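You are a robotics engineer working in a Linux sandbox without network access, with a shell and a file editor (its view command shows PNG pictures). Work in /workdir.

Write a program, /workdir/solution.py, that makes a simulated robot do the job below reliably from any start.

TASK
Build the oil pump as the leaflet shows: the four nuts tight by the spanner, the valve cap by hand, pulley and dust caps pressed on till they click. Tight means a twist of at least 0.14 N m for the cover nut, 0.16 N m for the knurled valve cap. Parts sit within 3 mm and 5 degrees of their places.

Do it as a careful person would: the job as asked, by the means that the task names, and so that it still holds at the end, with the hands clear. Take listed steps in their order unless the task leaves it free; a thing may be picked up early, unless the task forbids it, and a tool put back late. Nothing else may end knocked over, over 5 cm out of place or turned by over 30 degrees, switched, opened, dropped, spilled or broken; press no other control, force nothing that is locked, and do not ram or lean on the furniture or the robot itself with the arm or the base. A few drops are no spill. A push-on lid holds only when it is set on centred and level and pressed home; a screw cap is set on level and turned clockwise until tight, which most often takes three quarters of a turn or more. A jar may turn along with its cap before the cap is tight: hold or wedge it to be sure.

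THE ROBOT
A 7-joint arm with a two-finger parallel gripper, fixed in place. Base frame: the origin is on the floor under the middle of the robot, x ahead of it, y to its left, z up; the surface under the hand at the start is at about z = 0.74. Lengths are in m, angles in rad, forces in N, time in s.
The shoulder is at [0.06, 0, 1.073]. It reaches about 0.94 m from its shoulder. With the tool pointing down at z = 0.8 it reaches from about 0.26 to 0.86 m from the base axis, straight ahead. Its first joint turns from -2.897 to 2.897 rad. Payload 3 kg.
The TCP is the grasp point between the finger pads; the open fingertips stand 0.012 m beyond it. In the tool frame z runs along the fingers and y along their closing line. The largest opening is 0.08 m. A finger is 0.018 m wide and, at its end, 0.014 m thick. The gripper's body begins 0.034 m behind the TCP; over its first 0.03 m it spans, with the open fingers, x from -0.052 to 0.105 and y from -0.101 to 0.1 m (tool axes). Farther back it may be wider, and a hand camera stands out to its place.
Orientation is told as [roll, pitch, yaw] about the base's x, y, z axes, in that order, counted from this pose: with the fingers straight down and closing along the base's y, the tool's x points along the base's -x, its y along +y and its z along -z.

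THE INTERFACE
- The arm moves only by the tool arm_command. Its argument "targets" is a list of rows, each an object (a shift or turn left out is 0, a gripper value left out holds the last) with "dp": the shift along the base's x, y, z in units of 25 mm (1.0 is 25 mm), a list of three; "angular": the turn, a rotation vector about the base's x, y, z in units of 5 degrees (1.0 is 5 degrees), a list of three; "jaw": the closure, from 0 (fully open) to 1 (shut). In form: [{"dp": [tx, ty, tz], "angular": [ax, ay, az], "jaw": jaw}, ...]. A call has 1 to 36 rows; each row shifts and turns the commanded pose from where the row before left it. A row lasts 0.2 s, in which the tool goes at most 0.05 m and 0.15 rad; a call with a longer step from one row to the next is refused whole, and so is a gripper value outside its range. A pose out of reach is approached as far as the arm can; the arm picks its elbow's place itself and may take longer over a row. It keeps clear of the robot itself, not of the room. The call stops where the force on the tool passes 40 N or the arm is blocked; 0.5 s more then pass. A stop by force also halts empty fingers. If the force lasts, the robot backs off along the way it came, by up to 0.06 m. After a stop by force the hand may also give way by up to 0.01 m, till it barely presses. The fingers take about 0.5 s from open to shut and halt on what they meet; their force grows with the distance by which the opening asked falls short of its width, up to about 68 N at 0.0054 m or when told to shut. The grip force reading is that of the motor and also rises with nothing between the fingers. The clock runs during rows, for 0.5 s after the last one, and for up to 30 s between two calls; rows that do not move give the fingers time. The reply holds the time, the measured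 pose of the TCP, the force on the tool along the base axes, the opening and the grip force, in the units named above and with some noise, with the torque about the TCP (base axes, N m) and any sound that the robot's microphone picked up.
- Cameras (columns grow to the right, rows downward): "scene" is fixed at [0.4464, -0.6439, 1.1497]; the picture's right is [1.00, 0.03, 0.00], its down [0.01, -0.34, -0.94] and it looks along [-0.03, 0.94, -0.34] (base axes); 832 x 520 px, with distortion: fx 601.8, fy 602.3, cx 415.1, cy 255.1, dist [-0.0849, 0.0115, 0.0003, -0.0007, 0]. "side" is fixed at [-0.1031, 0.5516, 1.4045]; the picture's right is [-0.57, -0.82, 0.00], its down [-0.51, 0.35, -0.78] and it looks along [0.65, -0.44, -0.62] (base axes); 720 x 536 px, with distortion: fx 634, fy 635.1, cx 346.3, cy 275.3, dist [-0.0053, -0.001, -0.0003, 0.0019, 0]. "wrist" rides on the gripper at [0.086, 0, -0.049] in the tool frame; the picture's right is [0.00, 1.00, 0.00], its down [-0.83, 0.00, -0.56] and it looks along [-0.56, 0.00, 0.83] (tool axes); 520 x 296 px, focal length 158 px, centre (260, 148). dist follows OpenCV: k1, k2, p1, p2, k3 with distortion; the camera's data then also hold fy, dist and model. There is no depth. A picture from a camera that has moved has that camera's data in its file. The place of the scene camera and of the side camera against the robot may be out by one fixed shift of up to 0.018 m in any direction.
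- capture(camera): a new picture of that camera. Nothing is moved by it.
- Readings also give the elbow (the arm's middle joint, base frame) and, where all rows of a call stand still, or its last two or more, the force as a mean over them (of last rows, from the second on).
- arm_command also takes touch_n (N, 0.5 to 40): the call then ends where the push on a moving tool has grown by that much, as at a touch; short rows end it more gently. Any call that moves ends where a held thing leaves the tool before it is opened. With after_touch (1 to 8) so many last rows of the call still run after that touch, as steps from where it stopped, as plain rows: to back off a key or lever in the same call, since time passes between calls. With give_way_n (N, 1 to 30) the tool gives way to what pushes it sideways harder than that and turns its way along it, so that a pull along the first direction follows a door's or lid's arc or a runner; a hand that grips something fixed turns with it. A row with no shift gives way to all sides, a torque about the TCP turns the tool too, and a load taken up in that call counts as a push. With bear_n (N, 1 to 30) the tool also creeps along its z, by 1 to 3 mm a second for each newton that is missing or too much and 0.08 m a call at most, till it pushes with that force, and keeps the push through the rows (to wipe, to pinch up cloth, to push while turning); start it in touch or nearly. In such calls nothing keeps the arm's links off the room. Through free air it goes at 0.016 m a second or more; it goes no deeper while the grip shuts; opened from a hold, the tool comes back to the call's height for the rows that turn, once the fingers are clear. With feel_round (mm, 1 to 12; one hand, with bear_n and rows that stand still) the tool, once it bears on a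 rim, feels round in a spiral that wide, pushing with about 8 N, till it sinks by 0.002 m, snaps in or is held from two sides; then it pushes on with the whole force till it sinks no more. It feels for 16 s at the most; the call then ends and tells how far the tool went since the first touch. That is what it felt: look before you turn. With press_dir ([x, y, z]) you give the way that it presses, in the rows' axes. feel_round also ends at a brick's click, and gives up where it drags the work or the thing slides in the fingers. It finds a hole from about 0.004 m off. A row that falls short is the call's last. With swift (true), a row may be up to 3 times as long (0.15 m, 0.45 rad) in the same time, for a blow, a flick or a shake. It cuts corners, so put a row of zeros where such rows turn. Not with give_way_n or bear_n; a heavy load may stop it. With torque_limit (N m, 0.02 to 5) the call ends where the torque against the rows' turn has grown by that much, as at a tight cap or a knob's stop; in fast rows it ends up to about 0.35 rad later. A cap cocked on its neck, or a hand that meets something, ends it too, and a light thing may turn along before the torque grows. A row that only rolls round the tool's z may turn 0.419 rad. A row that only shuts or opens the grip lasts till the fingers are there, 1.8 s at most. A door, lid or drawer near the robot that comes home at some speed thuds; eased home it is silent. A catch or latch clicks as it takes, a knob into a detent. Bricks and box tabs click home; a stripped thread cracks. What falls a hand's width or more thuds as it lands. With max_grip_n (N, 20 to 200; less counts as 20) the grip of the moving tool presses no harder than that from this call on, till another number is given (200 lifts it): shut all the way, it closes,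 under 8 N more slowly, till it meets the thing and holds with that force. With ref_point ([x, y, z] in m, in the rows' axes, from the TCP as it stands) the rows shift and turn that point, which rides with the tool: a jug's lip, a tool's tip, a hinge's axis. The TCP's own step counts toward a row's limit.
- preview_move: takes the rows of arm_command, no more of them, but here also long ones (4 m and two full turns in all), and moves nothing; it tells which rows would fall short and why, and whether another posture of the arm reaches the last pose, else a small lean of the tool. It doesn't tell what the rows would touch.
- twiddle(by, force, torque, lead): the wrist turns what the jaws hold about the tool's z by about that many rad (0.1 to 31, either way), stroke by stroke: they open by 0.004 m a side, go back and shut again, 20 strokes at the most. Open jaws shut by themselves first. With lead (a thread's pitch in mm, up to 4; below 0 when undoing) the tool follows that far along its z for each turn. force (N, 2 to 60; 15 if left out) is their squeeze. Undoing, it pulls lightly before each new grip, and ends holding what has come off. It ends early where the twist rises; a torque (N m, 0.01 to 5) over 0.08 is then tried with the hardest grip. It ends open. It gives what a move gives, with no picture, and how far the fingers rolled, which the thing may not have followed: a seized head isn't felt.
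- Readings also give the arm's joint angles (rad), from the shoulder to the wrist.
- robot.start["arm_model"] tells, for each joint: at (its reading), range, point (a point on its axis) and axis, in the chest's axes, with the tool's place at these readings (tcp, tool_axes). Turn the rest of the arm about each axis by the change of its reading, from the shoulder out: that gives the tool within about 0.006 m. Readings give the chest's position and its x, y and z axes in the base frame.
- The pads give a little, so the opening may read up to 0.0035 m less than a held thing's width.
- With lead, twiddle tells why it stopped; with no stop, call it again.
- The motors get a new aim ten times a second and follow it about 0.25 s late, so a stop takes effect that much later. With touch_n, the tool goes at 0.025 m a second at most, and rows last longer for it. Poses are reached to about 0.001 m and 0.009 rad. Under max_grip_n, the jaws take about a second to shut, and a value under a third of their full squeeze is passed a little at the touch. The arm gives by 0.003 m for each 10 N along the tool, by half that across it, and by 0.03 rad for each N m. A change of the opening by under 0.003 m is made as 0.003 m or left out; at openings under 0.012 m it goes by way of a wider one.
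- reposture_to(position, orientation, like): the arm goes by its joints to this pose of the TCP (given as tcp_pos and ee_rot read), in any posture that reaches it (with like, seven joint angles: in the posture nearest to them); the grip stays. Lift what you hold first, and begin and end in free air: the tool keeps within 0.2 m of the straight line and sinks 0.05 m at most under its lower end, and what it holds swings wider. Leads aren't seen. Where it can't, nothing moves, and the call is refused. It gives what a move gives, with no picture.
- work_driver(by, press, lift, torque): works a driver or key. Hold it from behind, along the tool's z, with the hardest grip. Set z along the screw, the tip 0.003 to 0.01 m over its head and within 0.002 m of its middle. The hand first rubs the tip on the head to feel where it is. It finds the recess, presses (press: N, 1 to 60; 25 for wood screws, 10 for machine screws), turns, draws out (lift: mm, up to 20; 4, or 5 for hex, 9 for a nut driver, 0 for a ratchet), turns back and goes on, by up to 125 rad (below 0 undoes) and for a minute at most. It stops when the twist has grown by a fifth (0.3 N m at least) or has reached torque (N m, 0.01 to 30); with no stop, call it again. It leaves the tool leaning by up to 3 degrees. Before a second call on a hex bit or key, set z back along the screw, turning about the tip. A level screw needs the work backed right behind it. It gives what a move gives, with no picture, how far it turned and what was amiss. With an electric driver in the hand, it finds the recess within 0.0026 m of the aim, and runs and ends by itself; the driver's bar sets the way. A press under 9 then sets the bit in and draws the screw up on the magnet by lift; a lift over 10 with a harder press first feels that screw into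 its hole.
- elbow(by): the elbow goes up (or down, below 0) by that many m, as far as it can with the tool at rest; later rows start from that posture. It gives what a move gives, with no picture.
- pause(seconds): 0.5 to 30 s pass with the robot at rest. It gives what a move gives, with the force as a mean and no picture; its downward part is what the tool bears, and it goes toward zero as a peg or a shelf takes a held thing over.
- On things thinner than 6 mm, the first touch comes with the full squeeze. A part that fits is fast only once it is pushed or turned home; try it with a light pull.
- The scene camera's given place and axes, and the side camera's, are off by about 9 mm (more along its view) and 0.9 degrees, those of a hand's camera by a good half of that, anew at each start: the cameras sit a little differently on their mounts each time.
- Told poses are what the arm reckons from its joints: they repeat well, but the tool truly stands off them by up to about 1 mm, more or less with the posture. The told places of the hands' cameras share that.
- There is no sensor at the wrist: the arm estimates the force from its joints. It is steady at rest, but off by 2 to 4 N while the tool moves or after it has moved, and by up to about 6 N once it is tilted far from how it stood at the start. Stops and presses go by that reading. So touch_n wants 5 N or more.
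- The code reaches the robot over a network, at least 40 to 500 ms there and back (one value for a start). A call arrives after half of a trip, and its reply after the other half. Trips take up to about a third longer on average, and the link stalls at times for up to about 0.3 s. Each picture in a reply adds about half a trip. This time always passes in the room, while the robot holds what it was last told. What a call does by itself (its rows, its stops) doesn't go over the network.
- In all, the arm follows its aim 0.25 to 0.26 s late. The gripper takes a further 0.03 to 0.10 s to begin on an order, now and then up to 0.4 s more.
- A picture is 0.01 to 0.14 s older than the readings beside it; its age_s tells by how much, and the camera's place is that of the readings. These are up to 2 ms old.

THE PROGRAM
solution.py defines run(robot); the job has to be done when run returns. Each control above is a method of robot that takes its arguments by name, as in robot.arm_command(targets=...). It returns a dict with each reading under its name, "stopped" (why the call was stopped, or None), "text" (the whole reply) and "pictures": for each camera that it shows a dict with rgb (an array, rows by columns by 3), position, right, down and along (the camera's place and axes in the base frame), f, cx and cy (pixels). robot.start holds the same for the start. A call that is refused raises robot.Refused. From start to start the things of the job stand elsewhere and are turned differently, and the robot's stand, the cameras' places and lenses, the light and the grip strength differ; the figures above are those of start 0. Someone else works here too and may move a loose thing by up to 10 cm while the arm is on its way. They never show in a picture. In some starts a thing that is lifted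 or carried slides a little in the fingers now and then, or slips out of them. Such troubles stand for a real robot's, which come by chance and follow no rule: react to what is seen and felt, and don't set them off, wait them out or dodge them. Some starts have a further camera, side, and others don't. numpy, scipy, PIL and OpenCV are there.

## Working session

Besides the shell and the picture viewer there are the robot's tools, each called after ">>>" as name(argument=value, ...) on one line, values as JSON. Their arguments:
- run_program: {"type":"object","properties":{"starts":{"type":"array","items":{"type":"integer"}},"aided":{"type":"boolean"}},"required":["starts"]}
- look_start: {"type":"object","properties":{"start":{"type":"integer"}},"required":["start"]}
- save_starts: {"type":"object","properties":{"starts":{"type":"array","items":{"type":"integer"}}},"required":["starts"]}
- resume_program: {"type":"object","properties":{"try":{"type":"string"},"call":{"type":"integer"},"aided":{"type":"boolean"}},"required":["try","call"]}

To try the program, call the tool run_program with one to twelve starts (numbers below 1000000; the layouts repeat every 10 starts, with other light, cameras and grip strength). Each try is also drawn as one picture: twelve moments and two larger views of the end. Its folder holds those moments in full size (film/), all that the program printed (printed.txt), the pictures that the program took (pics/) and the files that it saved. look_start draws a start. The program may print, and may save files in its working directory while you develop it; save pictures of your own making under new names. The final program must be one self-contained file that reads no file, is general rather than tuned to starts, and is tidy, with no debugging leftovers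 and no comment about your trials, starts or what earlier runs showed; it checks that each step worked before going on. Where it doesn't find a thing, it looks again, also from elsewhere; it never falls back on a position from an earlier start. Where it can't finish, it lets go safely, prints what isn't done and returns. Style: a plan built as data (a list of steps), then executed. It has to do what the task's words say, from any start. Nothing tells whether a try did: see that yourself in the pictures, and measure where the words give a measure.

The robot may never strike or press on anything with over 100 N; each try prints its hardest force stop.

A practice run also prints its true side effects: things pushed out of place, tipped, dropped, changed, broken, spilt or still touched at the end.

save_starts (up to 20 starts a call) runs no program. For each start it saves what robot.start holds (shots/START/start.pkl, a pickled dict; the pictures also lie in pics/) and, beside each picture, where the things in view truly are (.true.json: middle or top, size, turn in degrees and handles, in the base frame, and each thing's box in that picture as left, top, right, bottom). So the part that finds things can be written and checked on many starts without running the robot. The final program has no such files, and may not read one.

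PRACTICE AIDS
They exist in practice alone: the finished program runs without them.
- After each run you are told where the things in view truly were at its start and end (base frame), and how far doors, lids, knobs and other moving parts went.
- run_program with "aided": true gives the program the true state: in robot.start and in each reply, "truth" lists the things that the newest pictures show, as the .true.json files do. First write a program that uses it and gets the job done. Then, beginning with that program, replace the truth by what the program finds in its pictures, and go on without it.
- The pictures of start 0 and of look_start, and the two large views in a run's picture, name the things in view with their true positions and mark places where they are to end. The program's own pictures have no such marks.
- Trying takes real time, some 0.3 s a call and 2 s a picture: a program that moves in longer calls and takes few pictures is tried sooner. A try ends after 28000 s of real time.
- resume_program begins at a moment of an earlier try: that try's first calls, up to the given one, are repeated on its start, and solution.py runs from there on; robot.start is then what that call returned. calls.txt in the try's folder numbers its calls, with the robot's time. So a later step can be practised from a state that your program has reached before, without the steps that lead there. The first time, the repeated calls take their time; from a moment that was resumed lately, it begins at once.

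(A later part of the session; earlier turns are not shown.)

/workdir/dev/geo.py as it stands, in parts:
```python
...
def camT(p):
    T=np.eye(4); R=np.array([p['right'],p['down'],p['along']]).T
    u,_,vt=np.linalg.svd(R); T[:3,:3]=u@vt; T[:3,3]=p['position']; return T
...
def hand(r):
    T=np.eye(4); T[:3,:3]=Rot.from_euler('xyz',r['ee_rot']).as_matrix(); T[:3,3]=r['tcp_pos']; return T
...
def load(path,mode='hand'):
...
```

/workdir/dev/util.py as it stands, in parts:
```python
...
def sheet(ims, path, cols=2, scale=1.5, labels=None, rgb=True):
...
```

```bash
cd /workdir; cat dev/geo.py; cat dev/exp.py; cat dev/util.py; cat dev/snaps.py
```

```text
"""dev-only: parametric bundle adjustment to measure dimensions"""
import sys; sys.path.insert(0,'/workdir/dev')
from util import *
from scipy.spatial.transform import Rotation as Rot
MM=1e-3
def frame(x=0,y=0,z=0,yaw=0):
    c,s=np.cos(yaw),np.sin(yaw)
    return np.array([[c,-s,0,x],[s,c,0,y],[0,0,1,z],[0,0,0,1.]])
def twist(v):
    T=np.eye(4); T[:3,:3]=Rot.from_rotvec(v[3:]).as_matrix(); T[:3,3]=v[:3]; return T
def ap(T,P): return P@T[:3,:3].T+T[:3,3]
def camT(p):
    T=np.eye(4); R=np.array([p['right'],p['down'],p['along']]).T
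    u,_,vt=np.linalg.svd(R); T[:3,:3]=u@vt; T[:3,3]=p['position']; return T
def proj(C,P,f=158.2):
    c=(P-C[:3,3])@C[:3,:3]
    return c[:,:2]/np.maximum(c[:,2:],1e-3)*f+[260,148]
def circ(x,y,z,r,n=24):
    a=np.arange(n)*2*np.pi/n
    return np.c_[x+r*np.cos(a),y+r*np.sin(a),np.full(n,z)],np.c_[-np.sin(a),np.cos(a),0*a]
def line(a,b,n=12,m=0.1):
    a=np.array(a,float);b=np.array(b,float);t=np.linspace(m,1-m,n)[:,None]
    return a+(b-a)*t,np.tile((b-a)/np.linalg.norm(b-a),(n,1))
def rect(x,y,z,hx,hy,r,n=14):
    L=[line((x-hx+r,y+s*hy,z),(x+hx-r,y+s*hy,z),n,0.03) for s in(-1,1)]+[line((x+s*hx,y-hy+r,z),(x+s*hx,y+hy-r,z),n*2//3,0.03) for s in(-1,1)]
    return np.vstack([l[0] for l in L]),np.vstack([l[1] for l in L])
def sdf(S,P):
    S=np.array(S,float)
    d=np.abs(P[...,None,:2]-S[:,:2])-S[:,4:6]+S[:,6:7]
    flat=np.linalg.norm(np.maximum(d,0),axis=-1)+np.minimum(d.max(-1),0)-S[:,6]
    return np.maximum(flat,np.maximum(S[:,2]-P[...,None,2],P[...,None,2]-S[:,3])).min(-1)
def cyl(x,y,z0,z1,r): return (x,y,z0,z1,r,r,r)
def hidden(S,P,eye):
    d=eye-P; d/=np.linalg.norm(d,axis=1)[:,None]
    t=np.r_[np.arange(1.5,12,1.5),np.arange(12,70,3)]
    return (sdf(S,P[:,None]+d[:,None]*t[:,None])<-0.1).any(1)
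def search(img,uv,n,R):
    s=np.arange(-R-1,R+1.01,0.5)
    t=np.c_[-n[:,1],n[:,0]]
    prof=0
    for k in(-0.7,0,0.7):
        q=(uv[:,None]+k*t[:,None]+n[:,None]*s[:,None]).astype(np.float32)-PIX
        prof=prof+cv2.remap(img,q[...,0],q[...,1],cv2.INTER_CUBIC)/3
    g=np.linalg.norm(prof[:,2:]-prof[:,:-2],axis=-1); s=s[1:-1]
    pk=(g[:,1:-1]>=g[:,2:])&(g[:,1:-1]>g[:,:-2])
    sc=np.where(pk,g[:,1:-1]*np.exp(-0.5*(s[1:-1]/R)**2),0)
    i=sc.argmax(1)+1; a=np.arange(len(uv))
    l,c,r=g[a,i-1],g[a,i],g[a,i+1]
    return s[i]+0.25*(l-r)/np.minimum(l-2*c+r,-1e-6),np.where(sc.max(1)>0,c,0)
GAM=1.0
PIX=np.float32(0.5)
def fingers(uv): return (uv[:,1]>195)&(np.abs(uv[:,0]-258)>58)&(np.abs(uv[:,0]-258)<90+(uv[:,1]-195)*1.1)
def bundle(views,par,free,model,sched=(4,3,2,2,1.5,1.5),prior={},verbose=True,vsig=0.15):
    """views: list of (pic, key); par dict; model(par,key)-> (T, edges, solids) in mm"""
    imgs=[(v[0]['rgb'].astype(np.float32)/128)**GAM*(128/GAM) for v in views]; Cs=[camT(v[0]) for v in views]
    par=dict(par)
    for i in range(len(views)):
        for a in 'xyz': par.setdefault(f'_v{i}{a}',0.)
    free=list(free)+([f'_v{i}{a}' for i in range(len(views)) for a in 'xyz'] if vsig else [])
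    def cam(p,i):
        k=views[i][1]
        C=Cs[i]@twist(np.array([p[f'{k}c{j}'] for j in range(6)])*MM)
        C[:3,3]+=np.array([p[f'_v{i}{a}'] for a in 'xyz'])*MM
        return C
    def world(p):
        out={}
        for k in set(v[1] for v in views):
            T,E,S=model(p,k)
            out[k]=(T,np.vstack([e[0] for e in E]),np.vstack([e[1] for e in E]),S)
        return out
    for R in sched:
        W=world(par); obs=[]
        for i,v in enumerate(views):
            T,P,Tn,S=W[v[1]]; C=cam(par,i)
            uv=proj(C,ap(T,P*MM)); t=proj(C,ap(T,(P+Tn*0.1)*MM))-uv; t/=np.linalg.norm(t,axis=1)[:,None]+1e-12
            n=np.c_[-t[:,1],t[:,0]]
            eye=ap(np.linalg.inv(T),C[:3,3])/MM
            ok=(uv[:,0]>5)&(uv[:,0]<515)&(uv[:,1]>5)&(uv[:,1]<291)&~fingers(uv)&~hidden(S,P,eye)&(np.linalg.norm(P-eye,axis=1)<par.get('_far',260))
            ok=np.where(ok)[0]
            if len(ok)==0: obs.append((ok,np.zeros((0,2)),np.zeros((0,2)),np.zeros(0))); continue
            d,g=search(imgs[i],uv[ok],n[ok],R)
            obs.append((ok,uv[ok]+n[ok]*d[:,None],n[ok],np.clip((g-5)/20,0,1)))
        def res(p,W=None):
            W=W or world(p)
            return np.concatenate([((proj(cam(p,i),ap(W[v[1]][0],W[v[1]][1][o[0]]*MM),p.get('f',158.2))-o[1])*o[2]).sum(1) for i,(v,o) in enumerate(zip(views,obs))])
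        w0=np.concatenate([o[3] for o in obs])
        r=res(par,W); J=np.array([(res({**par,k:par[k]+0.01},W if k.startswith('_v') else None)-r)/0.01 for k in free]).T
        lam=np.array([1/(vsig if k.startswith('_v') else prior.get(k,30.))**2 for k in free]); x0=np.array([par[k] if k.startswith('_v') else 0 for k in free])
        dx=np.zeros(len(free))
        for it in range(8):
            e=r+J@dx; w=w0/(1+(e/(0.25*R))**2)/0.6**2
            H=J.T@(J*w[:,None])+np.diag(lam)
            dx=-np.linalg.solve(H,J.T@(w*r)+lam*x0)
        for k,d in zip(free,dx): par[k]+=d
    sd=np.sqrt(np.diag(np.linalg.inv(H)))
    if verbose:
        print('rms',np.sqrt((w*e**2).sum()/w.sum()).round(3),'n',len(e))
        print('  '.join(f'{k}={par[k]:.2f}({s:.2f})' for k,s in zip(free,sd) if not k.startswith('_v')))
        if vsig: print('view shifts rms',np.round([np.std([par[f'_v{i}{a}'] for i in range(len(views))]) for a in 'xyz'],2))
    W=world(par)
    def draw(i,sc=3,crop=True):
        im=cv2.resize(views[i][0]['rgb'],None,fx=sc,fy=sc,interpolation=cv2.INTER_CUBIC)
        T,P,_,_=W[views[i][1]]; uv=proj(cam(par,i),ap(T,P[obs[i][0]]*MM))
        for q in uv*sc-0.5: cv2.circle(im,(int(q[0]*16),int(q[1]*16)),14,(255,0,0),-1,cv2.LINE_AA,4)
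        if crop and len(uv):
            a=np.maximum((uv.min(0)-8)*sc,0).astype(int); b=((uv.max(0)+8)*sc).astype(int); im=im[a[1]:b[1],a[0]:b[0]]
        return im
    return par,draw,[cam(par,i) for i in range(len(views))]
def pump_model(p,k):
    T=frame(p[k+'x']*MM,p[k+'y']*MM,p[k+'z']*MM,p[k+'a']*MM)
    z=p['top']
    E=[circ(s*p['bx'],0,z,p['br'],32) for s in(-1,1)]+[circ(s*p['dx'],0,z,p['dr'],16) for s in(-1,1)]
    E+=[rect(0,0,z,p['hx'],p['hy'],9)]
    E+=[circ(s*p['sx'],t*p['sy'],p['sz'],p['sr'],12) for s in(-1,1) for t in(-1,1)]
    E+=[circ(p['vx'],0,p['vz'],p['vr']),circ(p['vx'],0,p['vz'],p['vR'])]
    E+=[rect(p['px'],p['py'],p['pz'],p['phx'],p['phy'],6,24)]
    E+=[circ(s*p['ox'],p['oy'],p['oz'],p['or'],12) for s in(-1,1)]
    E+=[line((-p['mx'],p['my'],p['mz']),(p['mx'],p['my'],p['mz']))]+[line((s*p['mx'],p['my'],p['mz']),(s*p['mx'],-32,p['mz']),6) for s in(-1,1)]
    S=[(0,0,10,z,54,29,8),(0,-45,10,p['mz'],p['mx'],-p['my']-45,1),cyl(p['vx'],0,10,p['vz']-10,14),cyl(p['vx'],0,10,p['vz'],10),(62,0,10,30,12,9,0)]+[cyl(s*p['sx'],t*p['sy'],z,p['sz'],4.2) for s in(-1,1) for t in(-1,1)]+[cyl(s*p['ox'],p['oy'],10,p['oz'],6) for s in(-1,1)]
    return T,E,S
PUMP=dict(top=40,bx=15,br=9.3,dx=42.5,dr=4.3,hx=54,hy=29,sx=42.5,sy=20,sz=80,sr=3.8,vx=81.5,vz=52,vr=6.5,vR=10,px=14,py=-10,pz=10,phx=100,phy=62,ox=22,oy=-51,oz=38,**{'or':3},mx=37,my=-62,mz=22)
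def hand(r):
    T=np.eye(4); T[:3,:3]=Rot.from_euler('xyz',r['ee_rot']).as_matrix(); T[:3,3]=r['tcp_pos']; return T
_a=np.arcsin(0.5623); MOUNT=np.array([[0,np.cos(_a),np.sin(_a),-.086],[1,0,0,0],[0,np.sin(_a),-np.cos(_a),.049],[0,0,0,1]])
def load(path,mode='hand'):
    L=pickle.load(open(path,'rb'))
    off=np.mean([p['position']-(hand(r)@MOUNT)[:3,3] for t,r,p in L if len(p['rgb'])==296],0)
    for t,r,p in L:
        if len(p['rgb'])!=296: continue
        if mode=='hand':
            C=hand(r)@MOUNT; p['position']=C[:3,3]; p['right'],p['down'],p['along']=C[:3,:3].T
        else: p['position']=p['position']-off
    return L
def run(robot):
    A=Arm(robot)
    A.log.append(('start',{k:v for k,v in robot.start.items() if k!='pictures'},robot.start['pictures']['wrist']))
    b0=np.degrees(bearing(A.pose))
    bs=[-30,10,50,90]
    if b0>30: bs=bs[::-1]
    for b in bs:
        a=rad(b); T=frame(60+390*np.cos(a),390*np.sin(a),1060,a)
        A.go(T,rest=1); A.snap('over')
import cv2, numpy as np, pickle
def sheet(ims, path, cols=2, scale=1.5, labels=None, rgb=True):
    out=[]
    for i,im in enumerate(ims):
        im=np.ascontiguousarray(im)
        if im.ndim==2: im=cv2.cvtColor(im,cv2.COLOR_GRAY2BGR)
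        elif rgb: im=im[...,::-1].copy()
        if scale!=1: im=cv2.resize(im,None,fx=scale,fy=scale,interpolation=cv2.INTER_CUBIC)
        if labels: cv2.putText(im,str(labels[i]),(4,16),0,0.5,(0,255,255),1)
        out.append(im)
    h=max(i.shape[0] for i in out); w=max(i.shape[1] for i in out)
    out=[cv2.copyMakeBorder(i,0,h-i.shape[0],0,w-i.shape[1],0) for i in out]
    while len(out)%cols: out.append(np.zeros_like(out[0]))
    cv2.imwrite(path,np.vstack([np.hstack(out[k:k+cols]) for k in range(0,len(out),cols)]))
from util import *
import sys
L=pickle.load(open(sys.argv[1]+'/log.pkl','rb'))
sel=eval(sys.argv[2]) if len(sys.argv)>2 else range(len(L))
box=eval(sys.argv[3]) if len(sys.argv)>3 else (190,170,330,296)
sc=float(sys.argv[4]) if len(sys.argv)>4 else 2
ims=[L[i][2]['rgb'][box[1]:box[3],box[0]:box[2]] for i in sel if i<len(L)]
sheet(ims,'v/a.png',cols=min(len(ims),max(1,int(1600/(box[2]-box[0])/sc))),scale=sc,labels=[f'{i} {L[i][0]}' for i in sel if i<len(L)])
```

```bash
cd /workdir; cat > dev/t2.py <<'E'
import sys; sys.path.insert(0,'dev')
from util import *
for grp,(a,b) in enumerate([(20,25),(25,30)]):
    ims=[];lab=[]
    for s in range(a,b):
        L=pickle.load(open(f'runs/030_start{s}/log.pkl','rb'))
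        for t,r,p in L[1:]:
            ims.append(p['rgb']);lab.append(f'{s}')
    sheet(ims,f'v/o{grp}.png',cols=4,scale=0.95,labels=lab)
print(L[1][1].keys()); print({k:v for k,v in L[1][2].items() if k!='rgb'})
E
python3 dev/t2.py
```

```text
dict_keys(['stopped', 'text', 't', 'tcp_pos', 'ee_rot', 'contact_force', 'torque', 'gripper_width', 'finger_force', 'joint angles', 'elbow', "joints allow a turn about the tool's z of", 'chest position', 'chest axes', 'pictures'])
{'position': array([ 0.3227, -0.1529,  1.1093]), 'right': array([ 4.985e-01,  8.668e-01, -7.000e-04]), 'down': array([ 0.7168, -0.4117,  0.5628]), 'along': array([ 0.4876, -0.2811, -0.8267]), 'f': 158.2, 'cx': 260.0, 'cy': 148.0, 'age_s': 0.045}
```

View /workdir/v/o0.png

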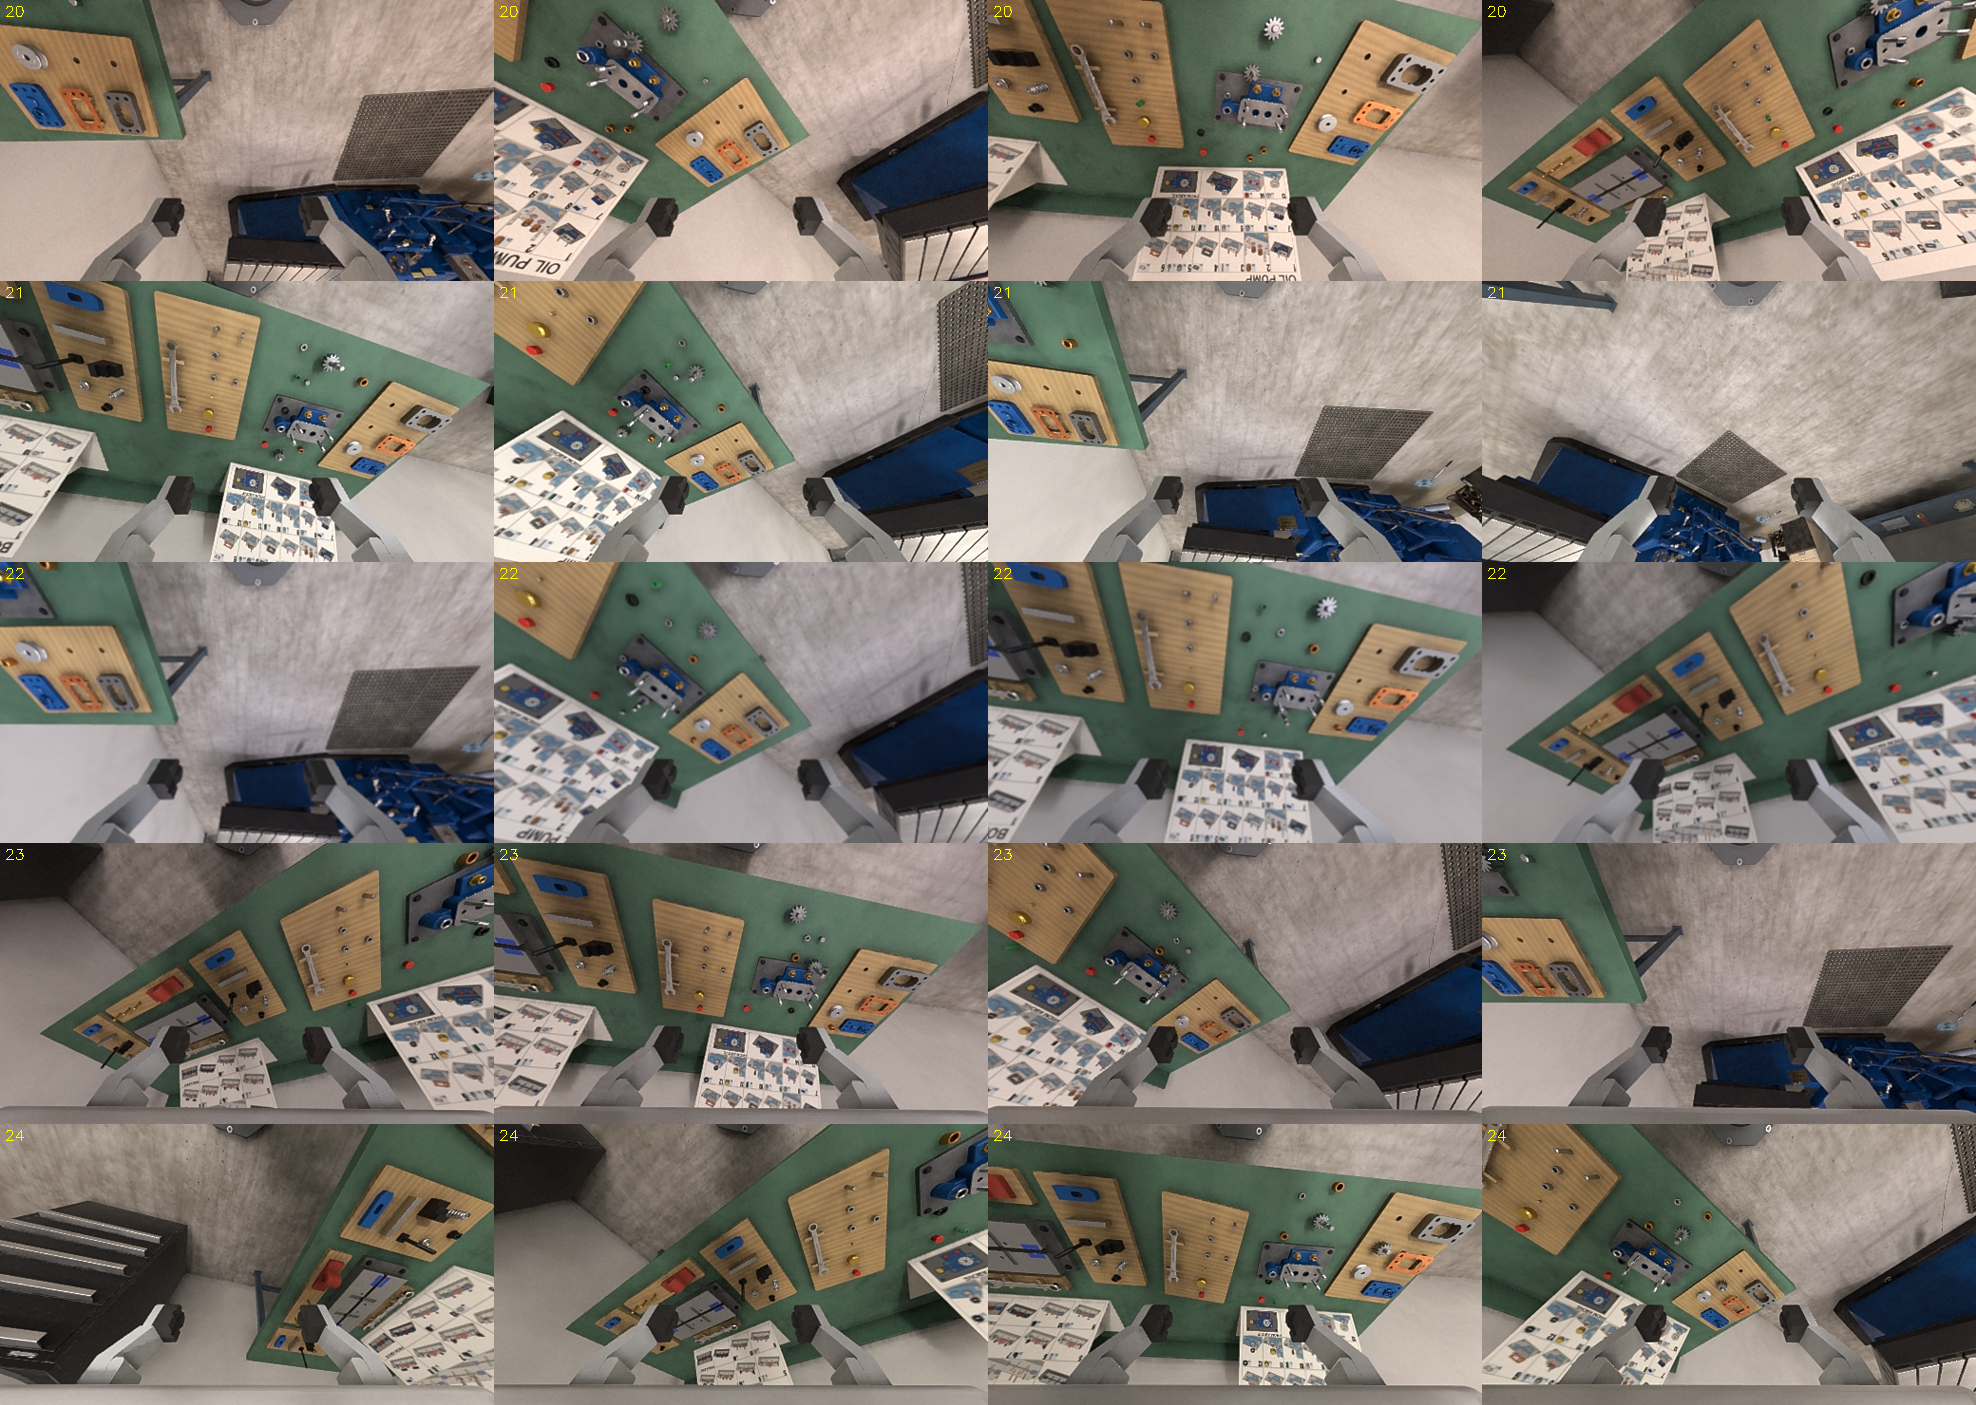

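View /workdir/v/o1.png

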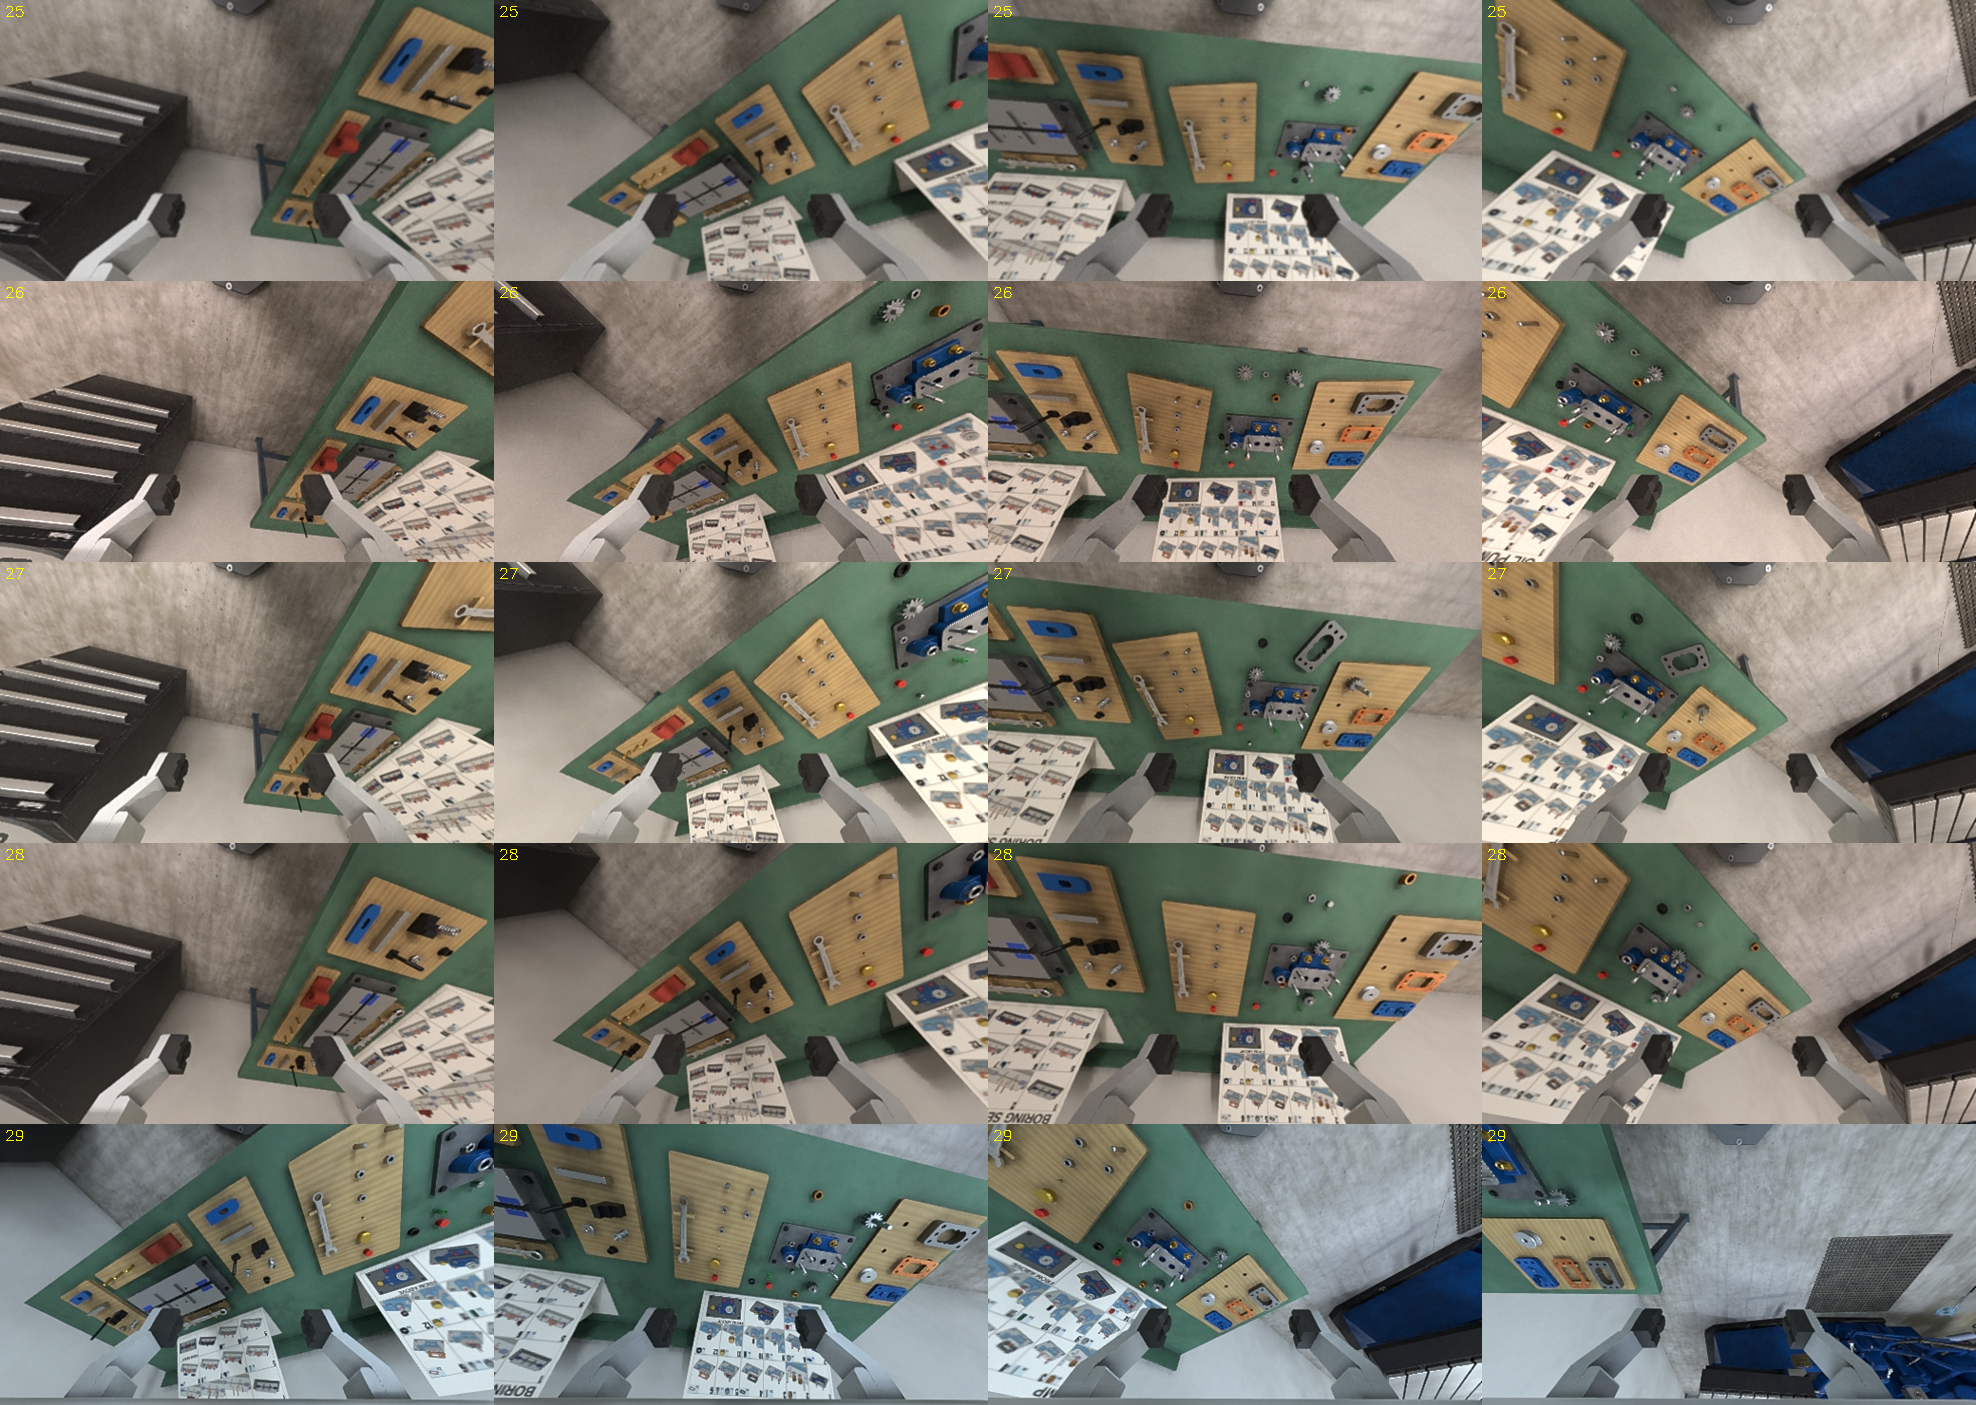

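```bash
cd /workdir; cat > dev/t3.py <<'E'
import sys; sys.path.insert(0,'dev')
from geo import *
np.set_printoptions(precision=2,suppress=True,linewidth=200)
for s in range(20,30):
    L=pickle.load(open(f'runs/030_start{s}/log.pkl','rb'))
    H=[hand(r) for t,r,p in L]; C=[camT(p) for t,r,p in L]
    M=[np.linalg.inv(h)@c for h,c in zip(H,C)]
    # solve c = h@m + off
    A=np.vstack([np.c_[h[:3,:3][:2,:2],np.eye(2)] for h in H]); b=np.concatenate([(c[:3,3]-h[:3,3])[:2] for h,c in zip(H,C)])
    x,res,*_=np.linalg.lstsq(A,b,rcond=None)
    print(s,'m',x[:2]*1000,'off',x[2:]*1000,'z',np.array([m[2,3] for m in M]).mean().round(4),'res',np.abs(A@x-b).max().round(5),'rot',np.degrees(Rot.from_matrix(MOUNT[:3,:3].T@M[1][:3,:3]).as_rotvec()),L[1][2]['f'],L[1][2]['cx'],L[1][2]['cy'],L[1][2]['rgb'].shape,[k for k in L[1][2] if k not in('rgb','position','right','down','along','f','cx','cy','age_s')], L[0][1]['tcp_pos'],L[0][1]['chest position'])
for s in range(20):
    d=pickle.load(open(f'shots/{s}/start.pkl','rb')); p=d['pictures']['wrist']
    M=np.linalg.inv(hand(d))@camT(p)
    print(s,M[:3,3]*1000,np.degrees(Rot.from_matrix(MOUNT[:3,:3].T@M[:3,:3]).as_rotvec()),p['f'],p['cx'],p['cy'],p['rgb'].shape,d['chest position'],d['ee_rot'])
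E
python3 dev/t3.py
```

```text
20 m [-85.99  -0.09] off [-0.9   0.04] z 0.0492 res 0.00049 rot [ 0.1   0.08 -0.15] 158.2 260.0 148.0 (296, 520, 3) [] [0.497, 0.2571, 1.1189] [0.0001, 0.0, 1.073]
21 m [-86.13   0.07] off [-0.75  0.75] z 0.0492 res 0.0002 rot [-0.07  0.09 -0.04] 158.2 260.0 148.0 (296, 520, 3) [] [0.3333, -0.2097, 1.0905] [-0.0, 0.0001, 1.073]
22 m [-86.17   0.07] off [-0.39  1.15] z 0.0492 res 0.00051 rot [-0.02  0.01  0.02] 158.2 260.0 148.0 (296, 520, 3) [] [0.3737, 0.368, 1.065] [-0.0001, 0.0, 1.0729]
23 m [-85.63  -0.25] off [-0.25 -0.95] z 0.0492 res 0.00032 rot [-0.02 -0.04 -0.09] 158.2 260.0 148.0 (296, 520, 3) [] [0.5445, 0.0329, 1.0879] [0.0, 0.0001, 1.0729]
24 m [-85.78   0.44] off [0.78 0.06] z 0.0492 res 0.00053 rot [-0.08 -0.01 -0.08] 158.2 260.0 148.0 (296, 520, 3) [] [0.4651, 0.2024, 1.1147] [-0.0, 0.0001, 1.073]
25 m [-85.99  -0.25] off [ 0.66 -0.82] z 0.049 res 0.00026 rot [ 0.06 -0.03  0.16] 158.2 260.0 148.0 (296, 520, 3) [] [0.427, 0.139, 1.0192] [0.0001, 0.0001, 1.073]
26 m [-86.02   0.04] off [-1.19  0.01] z 0.0493 res 0.00023 rot [-0.04 -0.02  0.03] 158.2 260.0 148.0 (296, 520, 3) [] [0.4882, 0.1329, 1.021] [0.0, -0.0, 1.0729]
27 m [-86.04   0.16] off [0.93 0.34] z 0.0493 res 0.00029 rot [ 0.05 -0.04  0.02] 158.2 260.0 148.0 (296, 520, 3) [] [0.3806, 0.1748, 1.1044] [-0.0002, -0.0, 1.0731]
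28 m [-86.06  -0.03] off [-0.24  1.06] z 0.0493 res 0.00035 rot [-0.11  0.03 -0.15] 158.2 260.0 148.0 (296, 520, 3) [] [0.4424, 0.1966, 1.1151] [-0.0, -0.0002, 1.073]
29 m [-86.13  -0.05] off [ 0.15 -0.99] z 0.0493 res 0.00024 rot [-0.03  0.03 -0.12] 158.2 260.0 148.0 (296, 520, 3) [] [0.4588, -0.2186, 1.0183] [0.0, -0.0, 1.0731]
0 [-86.    1.1  49.3] [ 0.06  0.09 -0.01] 158.2 260.0 148.0 (296, 520, 3) [-0.0002, 0.0001, 1.0731] [0.0, 0.0, 0.0]
1 [-85.2   -1.03  49.5 ] [ 0.15 -0.08  0.08] 158.2 260.0 148.0 (296, 520, 3) [0.0001, -0.0001, 1.0731] [0.0, 0.0, 0.002]
2 [-86.5    0.8   49.37] [ 0.03  0.07 -0.04] 158.2 260.0 148.0 (296, 520, 3) [0.0001, -0.0, 1.0731] [0.004, -0.002, 0.0]
3 [-84.9   0.5  49.4] [ 0.01 -0.09  0.06] 158.2 260.0 148.0 (296, 520, 3) [-0.0002, -0.0001, 1.073] [0.0, 0.0, 0.0]
4 [-86.6    0.7   49.47] [-0.01  0.05  0.02] 158.2 260.0 148.0 (296, 520, 3) [0.0002, 0.0002, 1.0732] [0.0, -0.002, 0.0]
5 [-87.   -0.1  49.2] [0.02 0.01 0.07] 158.2 260.0 148.0 (296, 520, 3) [-0.0001, 0.0, 1.0727] [0.0, 0.0, 0.0]
6 [-85.3  -0.7  49.3] [0.01 0.01 0.05] 158.2 260.0 148.0 (296, 520, 3) [-0.0001, -0.0, 1.073] [0.0, 0.0, 0.0]
7 [-85.56  -1.16  48.96] [-0.03 -0.02  0.01] 158.2 260.0 148.0 (296, 520, 3) [0.0, 0.0001, 1.0731] [0.0, -0.003, 0.004]
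8 [-85.9  -1.2  49.3] [-0.    0.09  0.11] 158.2 260.0 148.0 (296, 520, 3) [-0.0002, 0.0001, 1.073] [-0.004, 0.0, 0.0]
9 [-84.6   0.2  49.3] [-0.02  0.04  0.  ] 158.2 260.0 148.0 (296, 520, 3) [-0.0001, -0.0001, 1.073] [0.0, 0.0, 0.0]
10 [-85.8  -0.9  49.1] [-0.07  0.03 -0.  ] 158.2 260.0 148.0 (296, 520, 3) [-0.0, -0.0, 1.0729] [0.0, 0.0, 0.0]
11 [-86.6  -1.4  49.5] [-0.06  0.07  0.02] 158.2 260.0 148.0 (296, 520, 3) [-0.0, 0.0001, 1.073] [0.0, 0.0, 0.0]
12 [-85.5  -0.7  49.3] [ 0.01 -0.02 -0.07] 158.2 260.0 148.0 (296, 520, 3) [-0.0, 0.0, 1.0729] [0.0, 0.0, 0.0]
13 [-86.1   1.1  49.3] [-0.1   0.03  0.01] 158.2 260.0 148.0 (296, 520, 3) [-0.0, -0.0002, 1.0731] [0.0, 0.0, 0.0]
14 [-86.7   -0.67  49.1 ] [-0.07 -0.02 -0.07] 158.2 260.0 148.0 (296, 520, 3) [-0.0, 0.0, 1.0728] [0.0, 0.0, -0.002]
15 [-86.4   -0.55  49.27] [ 0.03 -0.07  0.03] 158.2 260.0 148.0 (296, 520, 3) [-0.0002, 0.0, 1.0732] [0.001, -0.002, 0.0]
16 [-85.1    0.57  49.33] [-0.02  0.    0.04] 158.2 260.0 148.0 (296, 520, 3) [0.0, -0.0, 1.0729] [-0.002, 0.002, 0.002]
17 [-85.    -0.3   49.13] [-0.03 -0.1   0.01] 158.2 260.0 148.0 (296, 520, 3) [0.0, 0.0001, 1.073] [0.0, 0.002, 0.0]
18 [-85.2  -0.1  49.2] [ 0.04 -0.    0.03] 158.2 260.0 148.0 (296, 520, 3) [0.0, 0.0, 1.0732] [0.0, 0.0, 0.0]
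19 [-85.2   -0.27  49.4 ] [ 0.01 -0.   -0.04] 158.2 260.0 148.0 (296, 520, 3) [-0.0001, 0.0001, 1.0731] [0.0, 0.0, -0.002]
```

```bash
cd /workdir; cat > dev/t4.py <<'E'
import sys; sys.path.insert(0,'dev')
from geo import *
ims=[];lab=[]
for s in range(20):
    d=pickle.load(open(f'shots/{s}/start.pkl','rb')); im=d['pictures']['wrist']['rgb'].copy()
    im[225,:]=(255,0,0); im[:,260]=(255,0,0)
    ims.append(im[170:,100:420]); lab.append(s)
for s in range(20,30):
    L=pickle.load(open(f'runs/030_start{s}/log.pkl','rb')); im=L[1][2]['rgb'].copy()
    im[225,:]=(255,0,0); im[:,260]=(255,0,0)
    ims.append(im[170:,100:420]); lab.append(s)
sheet(ims,'v/a.png',cols=5,scale=1.2,labels=lab)
E
python3 dev/t4.py
```

```text
(no output)
```

View /workdir/v/a.png

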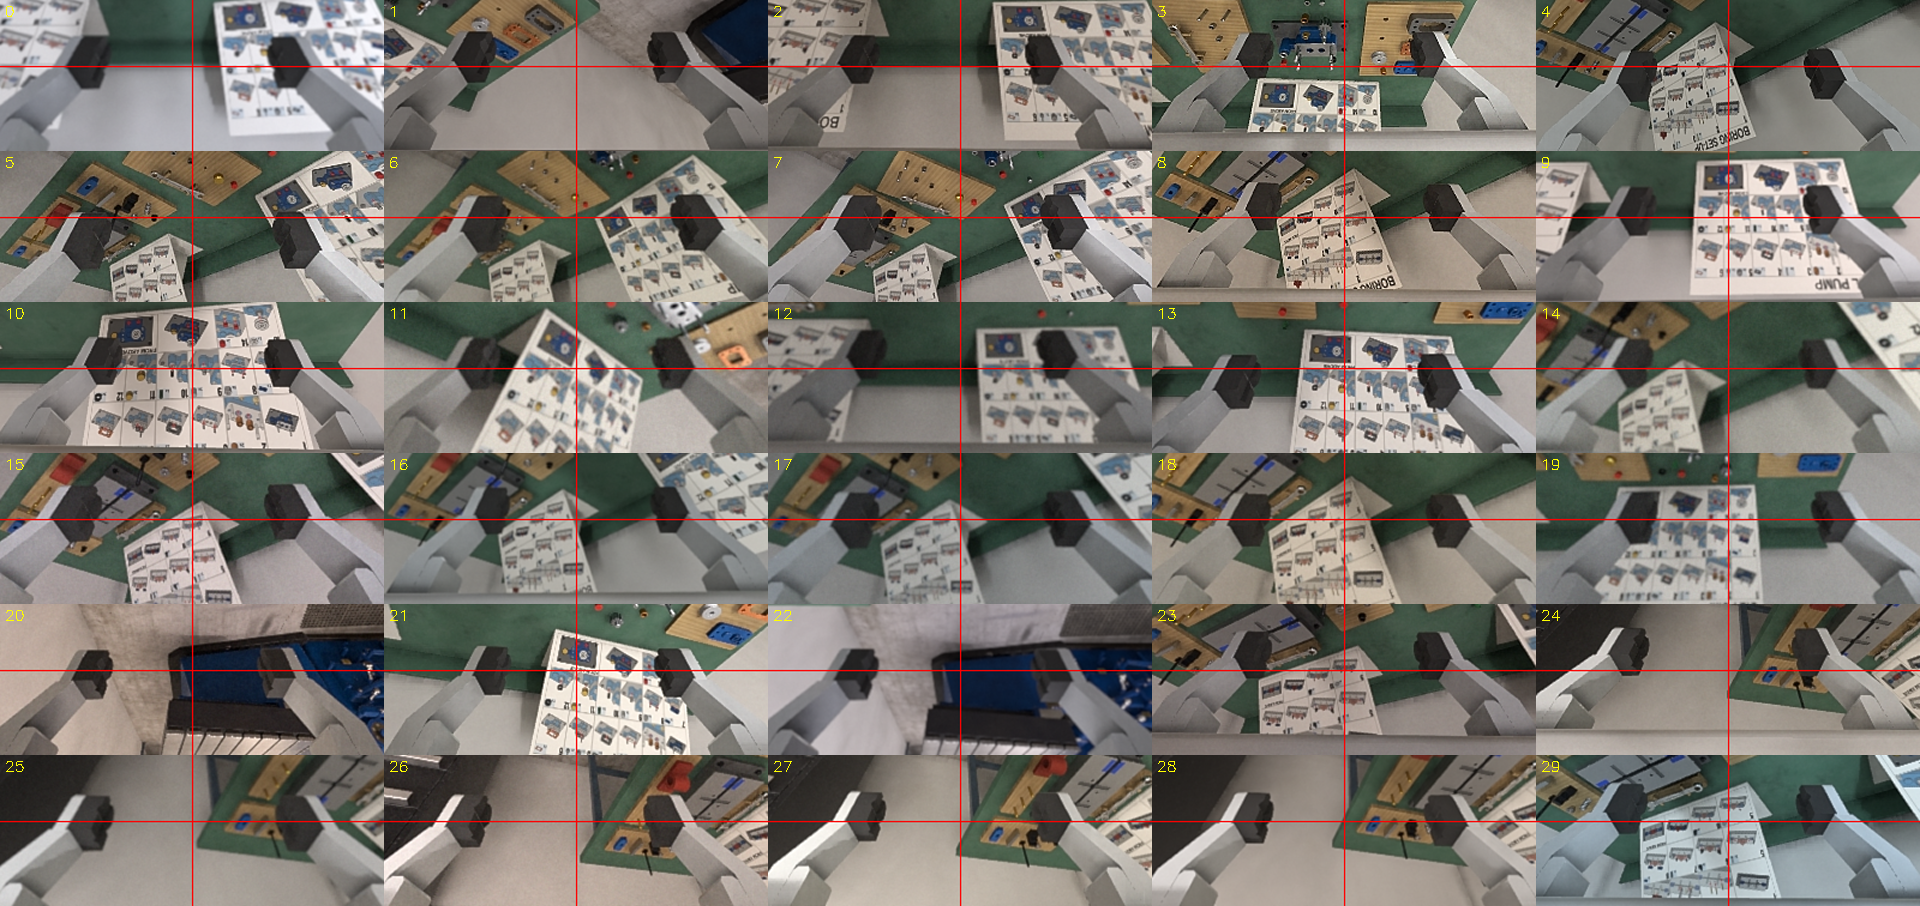

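```bash
cd /workdir; cat > dev/t5.py <<'E'
import sys; sys.path.insert(0,'dev')
from geo import *
L=pickle.load(open('runs/005_start0/log.pkl','rb'))
print([(i,t) for i,(t,r,p) in enumerate(L)])
L=pickle.load(open('runs/004_start0/log.pkl','rb'))
print([(i,t) for i,(t,r,p) in enumerate(L)])
print(pickle.load(open('dev/par1.pkl','rb')).keys())
import json,glob
for f in glob.glob('shots/0/pics/*scene.true.json'):
    d=json.load(open(f)); 
    for t in (d if isinstance(d,list) else d.get('things',d)): print(t if t is (d if isinstance(d,list) else d.get('things',d))[0] else t['name'],end=' | ')
E
python3 dev/t5.py; cat dev/crops.py
```

```text
[(0, 'jaw0.5'), (1, 'jaw0.75'), (2, 'jaw0.9'), (3, 'jaw1.0'), (4, 'jaw0.0'), (5, 'pump'), (6, 'pump'), (7, 'pump'), (8, 'pump'), (9, 'pump'), (10, 'pump'), (11, 'long'), (12, 'long'), (13, 'long'), (14, 'short'), (15, 'short'), (16, 'piston'), (17, 'piston'), (18, 'piston'), (19, 'chamber'), (20, 'chamber'), (21, 'chamber'), (22, 'gasket'), (23, 'gasket'), (24, 'gasket'), (25, 'cover'), (26, 'cover'), (27, 'cover'), (28, 'pulley'), (29, 'pulley'), (30, 'pulley'), (31, 'bush'), (32, 'seal'), (33, 'seal'), (34, 'cap'), (35, 'cap'), (36, 'cap'), (37, 'spring'), (38, 'spring'), (39, 'nut'), (40, 'nut'), (41, 'ring'), (42, 'ring'), (43, 'ring'), (44, 'mid'), (45, 'mid'), (46, 'mid'), (47, 'open'), (48, 'open'), (49, 'open')]
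[(0, 'a'), (1, 'b'), (2, 'c'), (3, 'd'), (4, 'd2'), (5, 'e'), (6, 'f'), (7, 'f2'), (8, 'f3'), (9, 'g'), (10, 'h'), (11, 'h'), (12, 'h'), (13, 'h'), (14, 'i'), (15, 'j'), (16, 'j'), (17, 'j'), (18, 'j')]
dict_keys(['top', 'bx', 'br', 'dx', 'dr', 'hx', 'hy', 'sx', 'sy', 'sz', 'sr', 'vx', 'vz', 'vr', 'vR', 'px', 'py', 'pz', 'phx', 'phy', 'ox', 'oy', 'oz', 'or', 'mx', 'my', 'mz', 'Ac0', 'Ac1', 'Ac2', 'Ac3', 'Ac4', 'Ac5', 'Ax', 'Ay', 'Az', 'Aa', 'f', '_v0x', '_v0y', '_v0z', '_v1x', '_v1y', '_v1z', '_v2x', '_v2y', '_v2z', '_v3x', '_v3y', '_v3z', '_v4x', '_v4y', '_v4z', '_v5x', '_v5y', '_v5z', '_v6x', '_v6y', '_v6z', '_v7x', '_v7y', '_v7z', '_v8x', '_v8y', '_v8z', '_v9x', '_v9y', '_v9z', '_v10x', '_v10y', '_v10z', '_v11x', '_v11y', '_v11z', '_v12x', '_v12y', '_v12z', '_v13x', '_v13y', '_v13z'])
{'name': 'bronze bush', 'centre': [0.61, 0.187, 0.749], 'size': [0.018, 0.018, 0.018], 'yaw': 179.0, 'tilt': 0, 'foot_top_z': [0.74, 0.758], 'box': [537, 324, 550, 340]} | dowel pin | bronze bush | dowel pin | shaft seal | gear chamber | copper gasket | pump cover | long-shaft gear | short-shaft gear | valve piston | valve spring | cover nut | cover nut | cover nut | cover nut | from geo import *
L=pickle.load(open('runs/005_start0/log.pkl','rb'))
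par=pickle.load(open('dev/par0.pkl','rb'))
E=twist(np.array([par[f'Ac{j}'] for j in range(6)])*MM)
pos=dict(long=(0.404,0.104,0.785,42),short=(0.325,0.126,0.765,30),piston=(0.359,0.238,0.748,16),pulley=(0.495,0.345,0.765,32),bush=(0.61,0.187,0.749,18),seal=(0.582,-0.002,0.745,18),cap=(0.565,-0.137,0.762,22),spring=(0.51,-0.141,0.765,18),nut=(0.411,-0.15,0.76,14),ring=(0.42,-0.245,0.77,24),open=(0.565,-0.23,0.77,24))
ims=[];lab=[]
for tag,r,p in L:
    if tag in pos:
        C=camT(p)@E; X=np.array(pos[tag][:3]); d=X-C[:3,3]; D=np.linalg.norm(d); d/=D
        rt=C[:3,0]-d*(C[:3,0]@d); rt/=np.linalg.norm(rt); dn=np.cross(d,rt)
        g=np.linspace(-1,1,220)*pos[tag][3]*MM
        P=X-g[None,:,None]*rt-g[:,None,None]*dn
        uv=(proj(C,P.reshape(-1,3)).reshape(220,220,2)-0.5).astype(np.float32)
        ims.append(cv2.remap(p['rgb'],uv[...,0],uv[...,1],cv2.INTER_CUBIC)); lab.append(tag)
sheet(ims,'v/a.png',cols=7,scale=1,labels=lab)
```

```bash
cd /workdir; python3 dev/crops.py; python3 - <<'E'
import sys; sys.path.insert(0,'dev')
from geo import *
L=pickle.load(open('runs/005_start0/log.pkl','rb'))
sheet([L[i][2]['rgb'] for i in (4,1,5,19,22,25)],'v/b.png',cols=2,scale=1.6)
p=pickle.load(open('dev/par1.pkl','rb')); print({k:round(v,2) for k,v in p.items() if k[0]!='_'})
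E
```

```text
{'top': 40, 'bx': np.float64(14.98), 'br': np.float64(9.09), 'dx': np.float64(41.95), 'dr': np.float64(4.05), 'hx': np.float64(54.0), 'hy': np.float64(29.15), 'sx': np.float64(41.89), 'sy': np.float64(18.98), 'sz': np.float64(83.05), 'sr': np.float64(2.95), 'vx': np.float64(81.62), 'vz': np.float64(53.08), 'vr': np.float64(6.63), 'vR': np.float64(9.38), 'px': np.float64(14.14), 'py': np.float64(-9.95), 'pz': np.float64(10.15), 'phx': np.float64(99.93), 'phy': np.float64(61.92), 'ox': np.float64(21.94), 'oy': np.float64(-50.22), 'oz': np.float64(38.13), 'or': np.float64(3.74), 'mx': np.float64(37.78), 'my': np.float64(-61.79), 'mz': np.float64(21.81), 'Ac0': np.float64(0.36), 'Ac1': np.float64(1.33), 'Ac2': np.float64(4.11), 'Ac3': np.float64(-4.56), 'Ac4': np.float64(9.34), 'Ac5': np.float64(-3.22), 'Ax': np.float64(484.79), 'Ay': np.float64(144.04), 'Az': np.float64(739.75), 'Aa': np.float64(-1572.35), 'f': 158.2}
```

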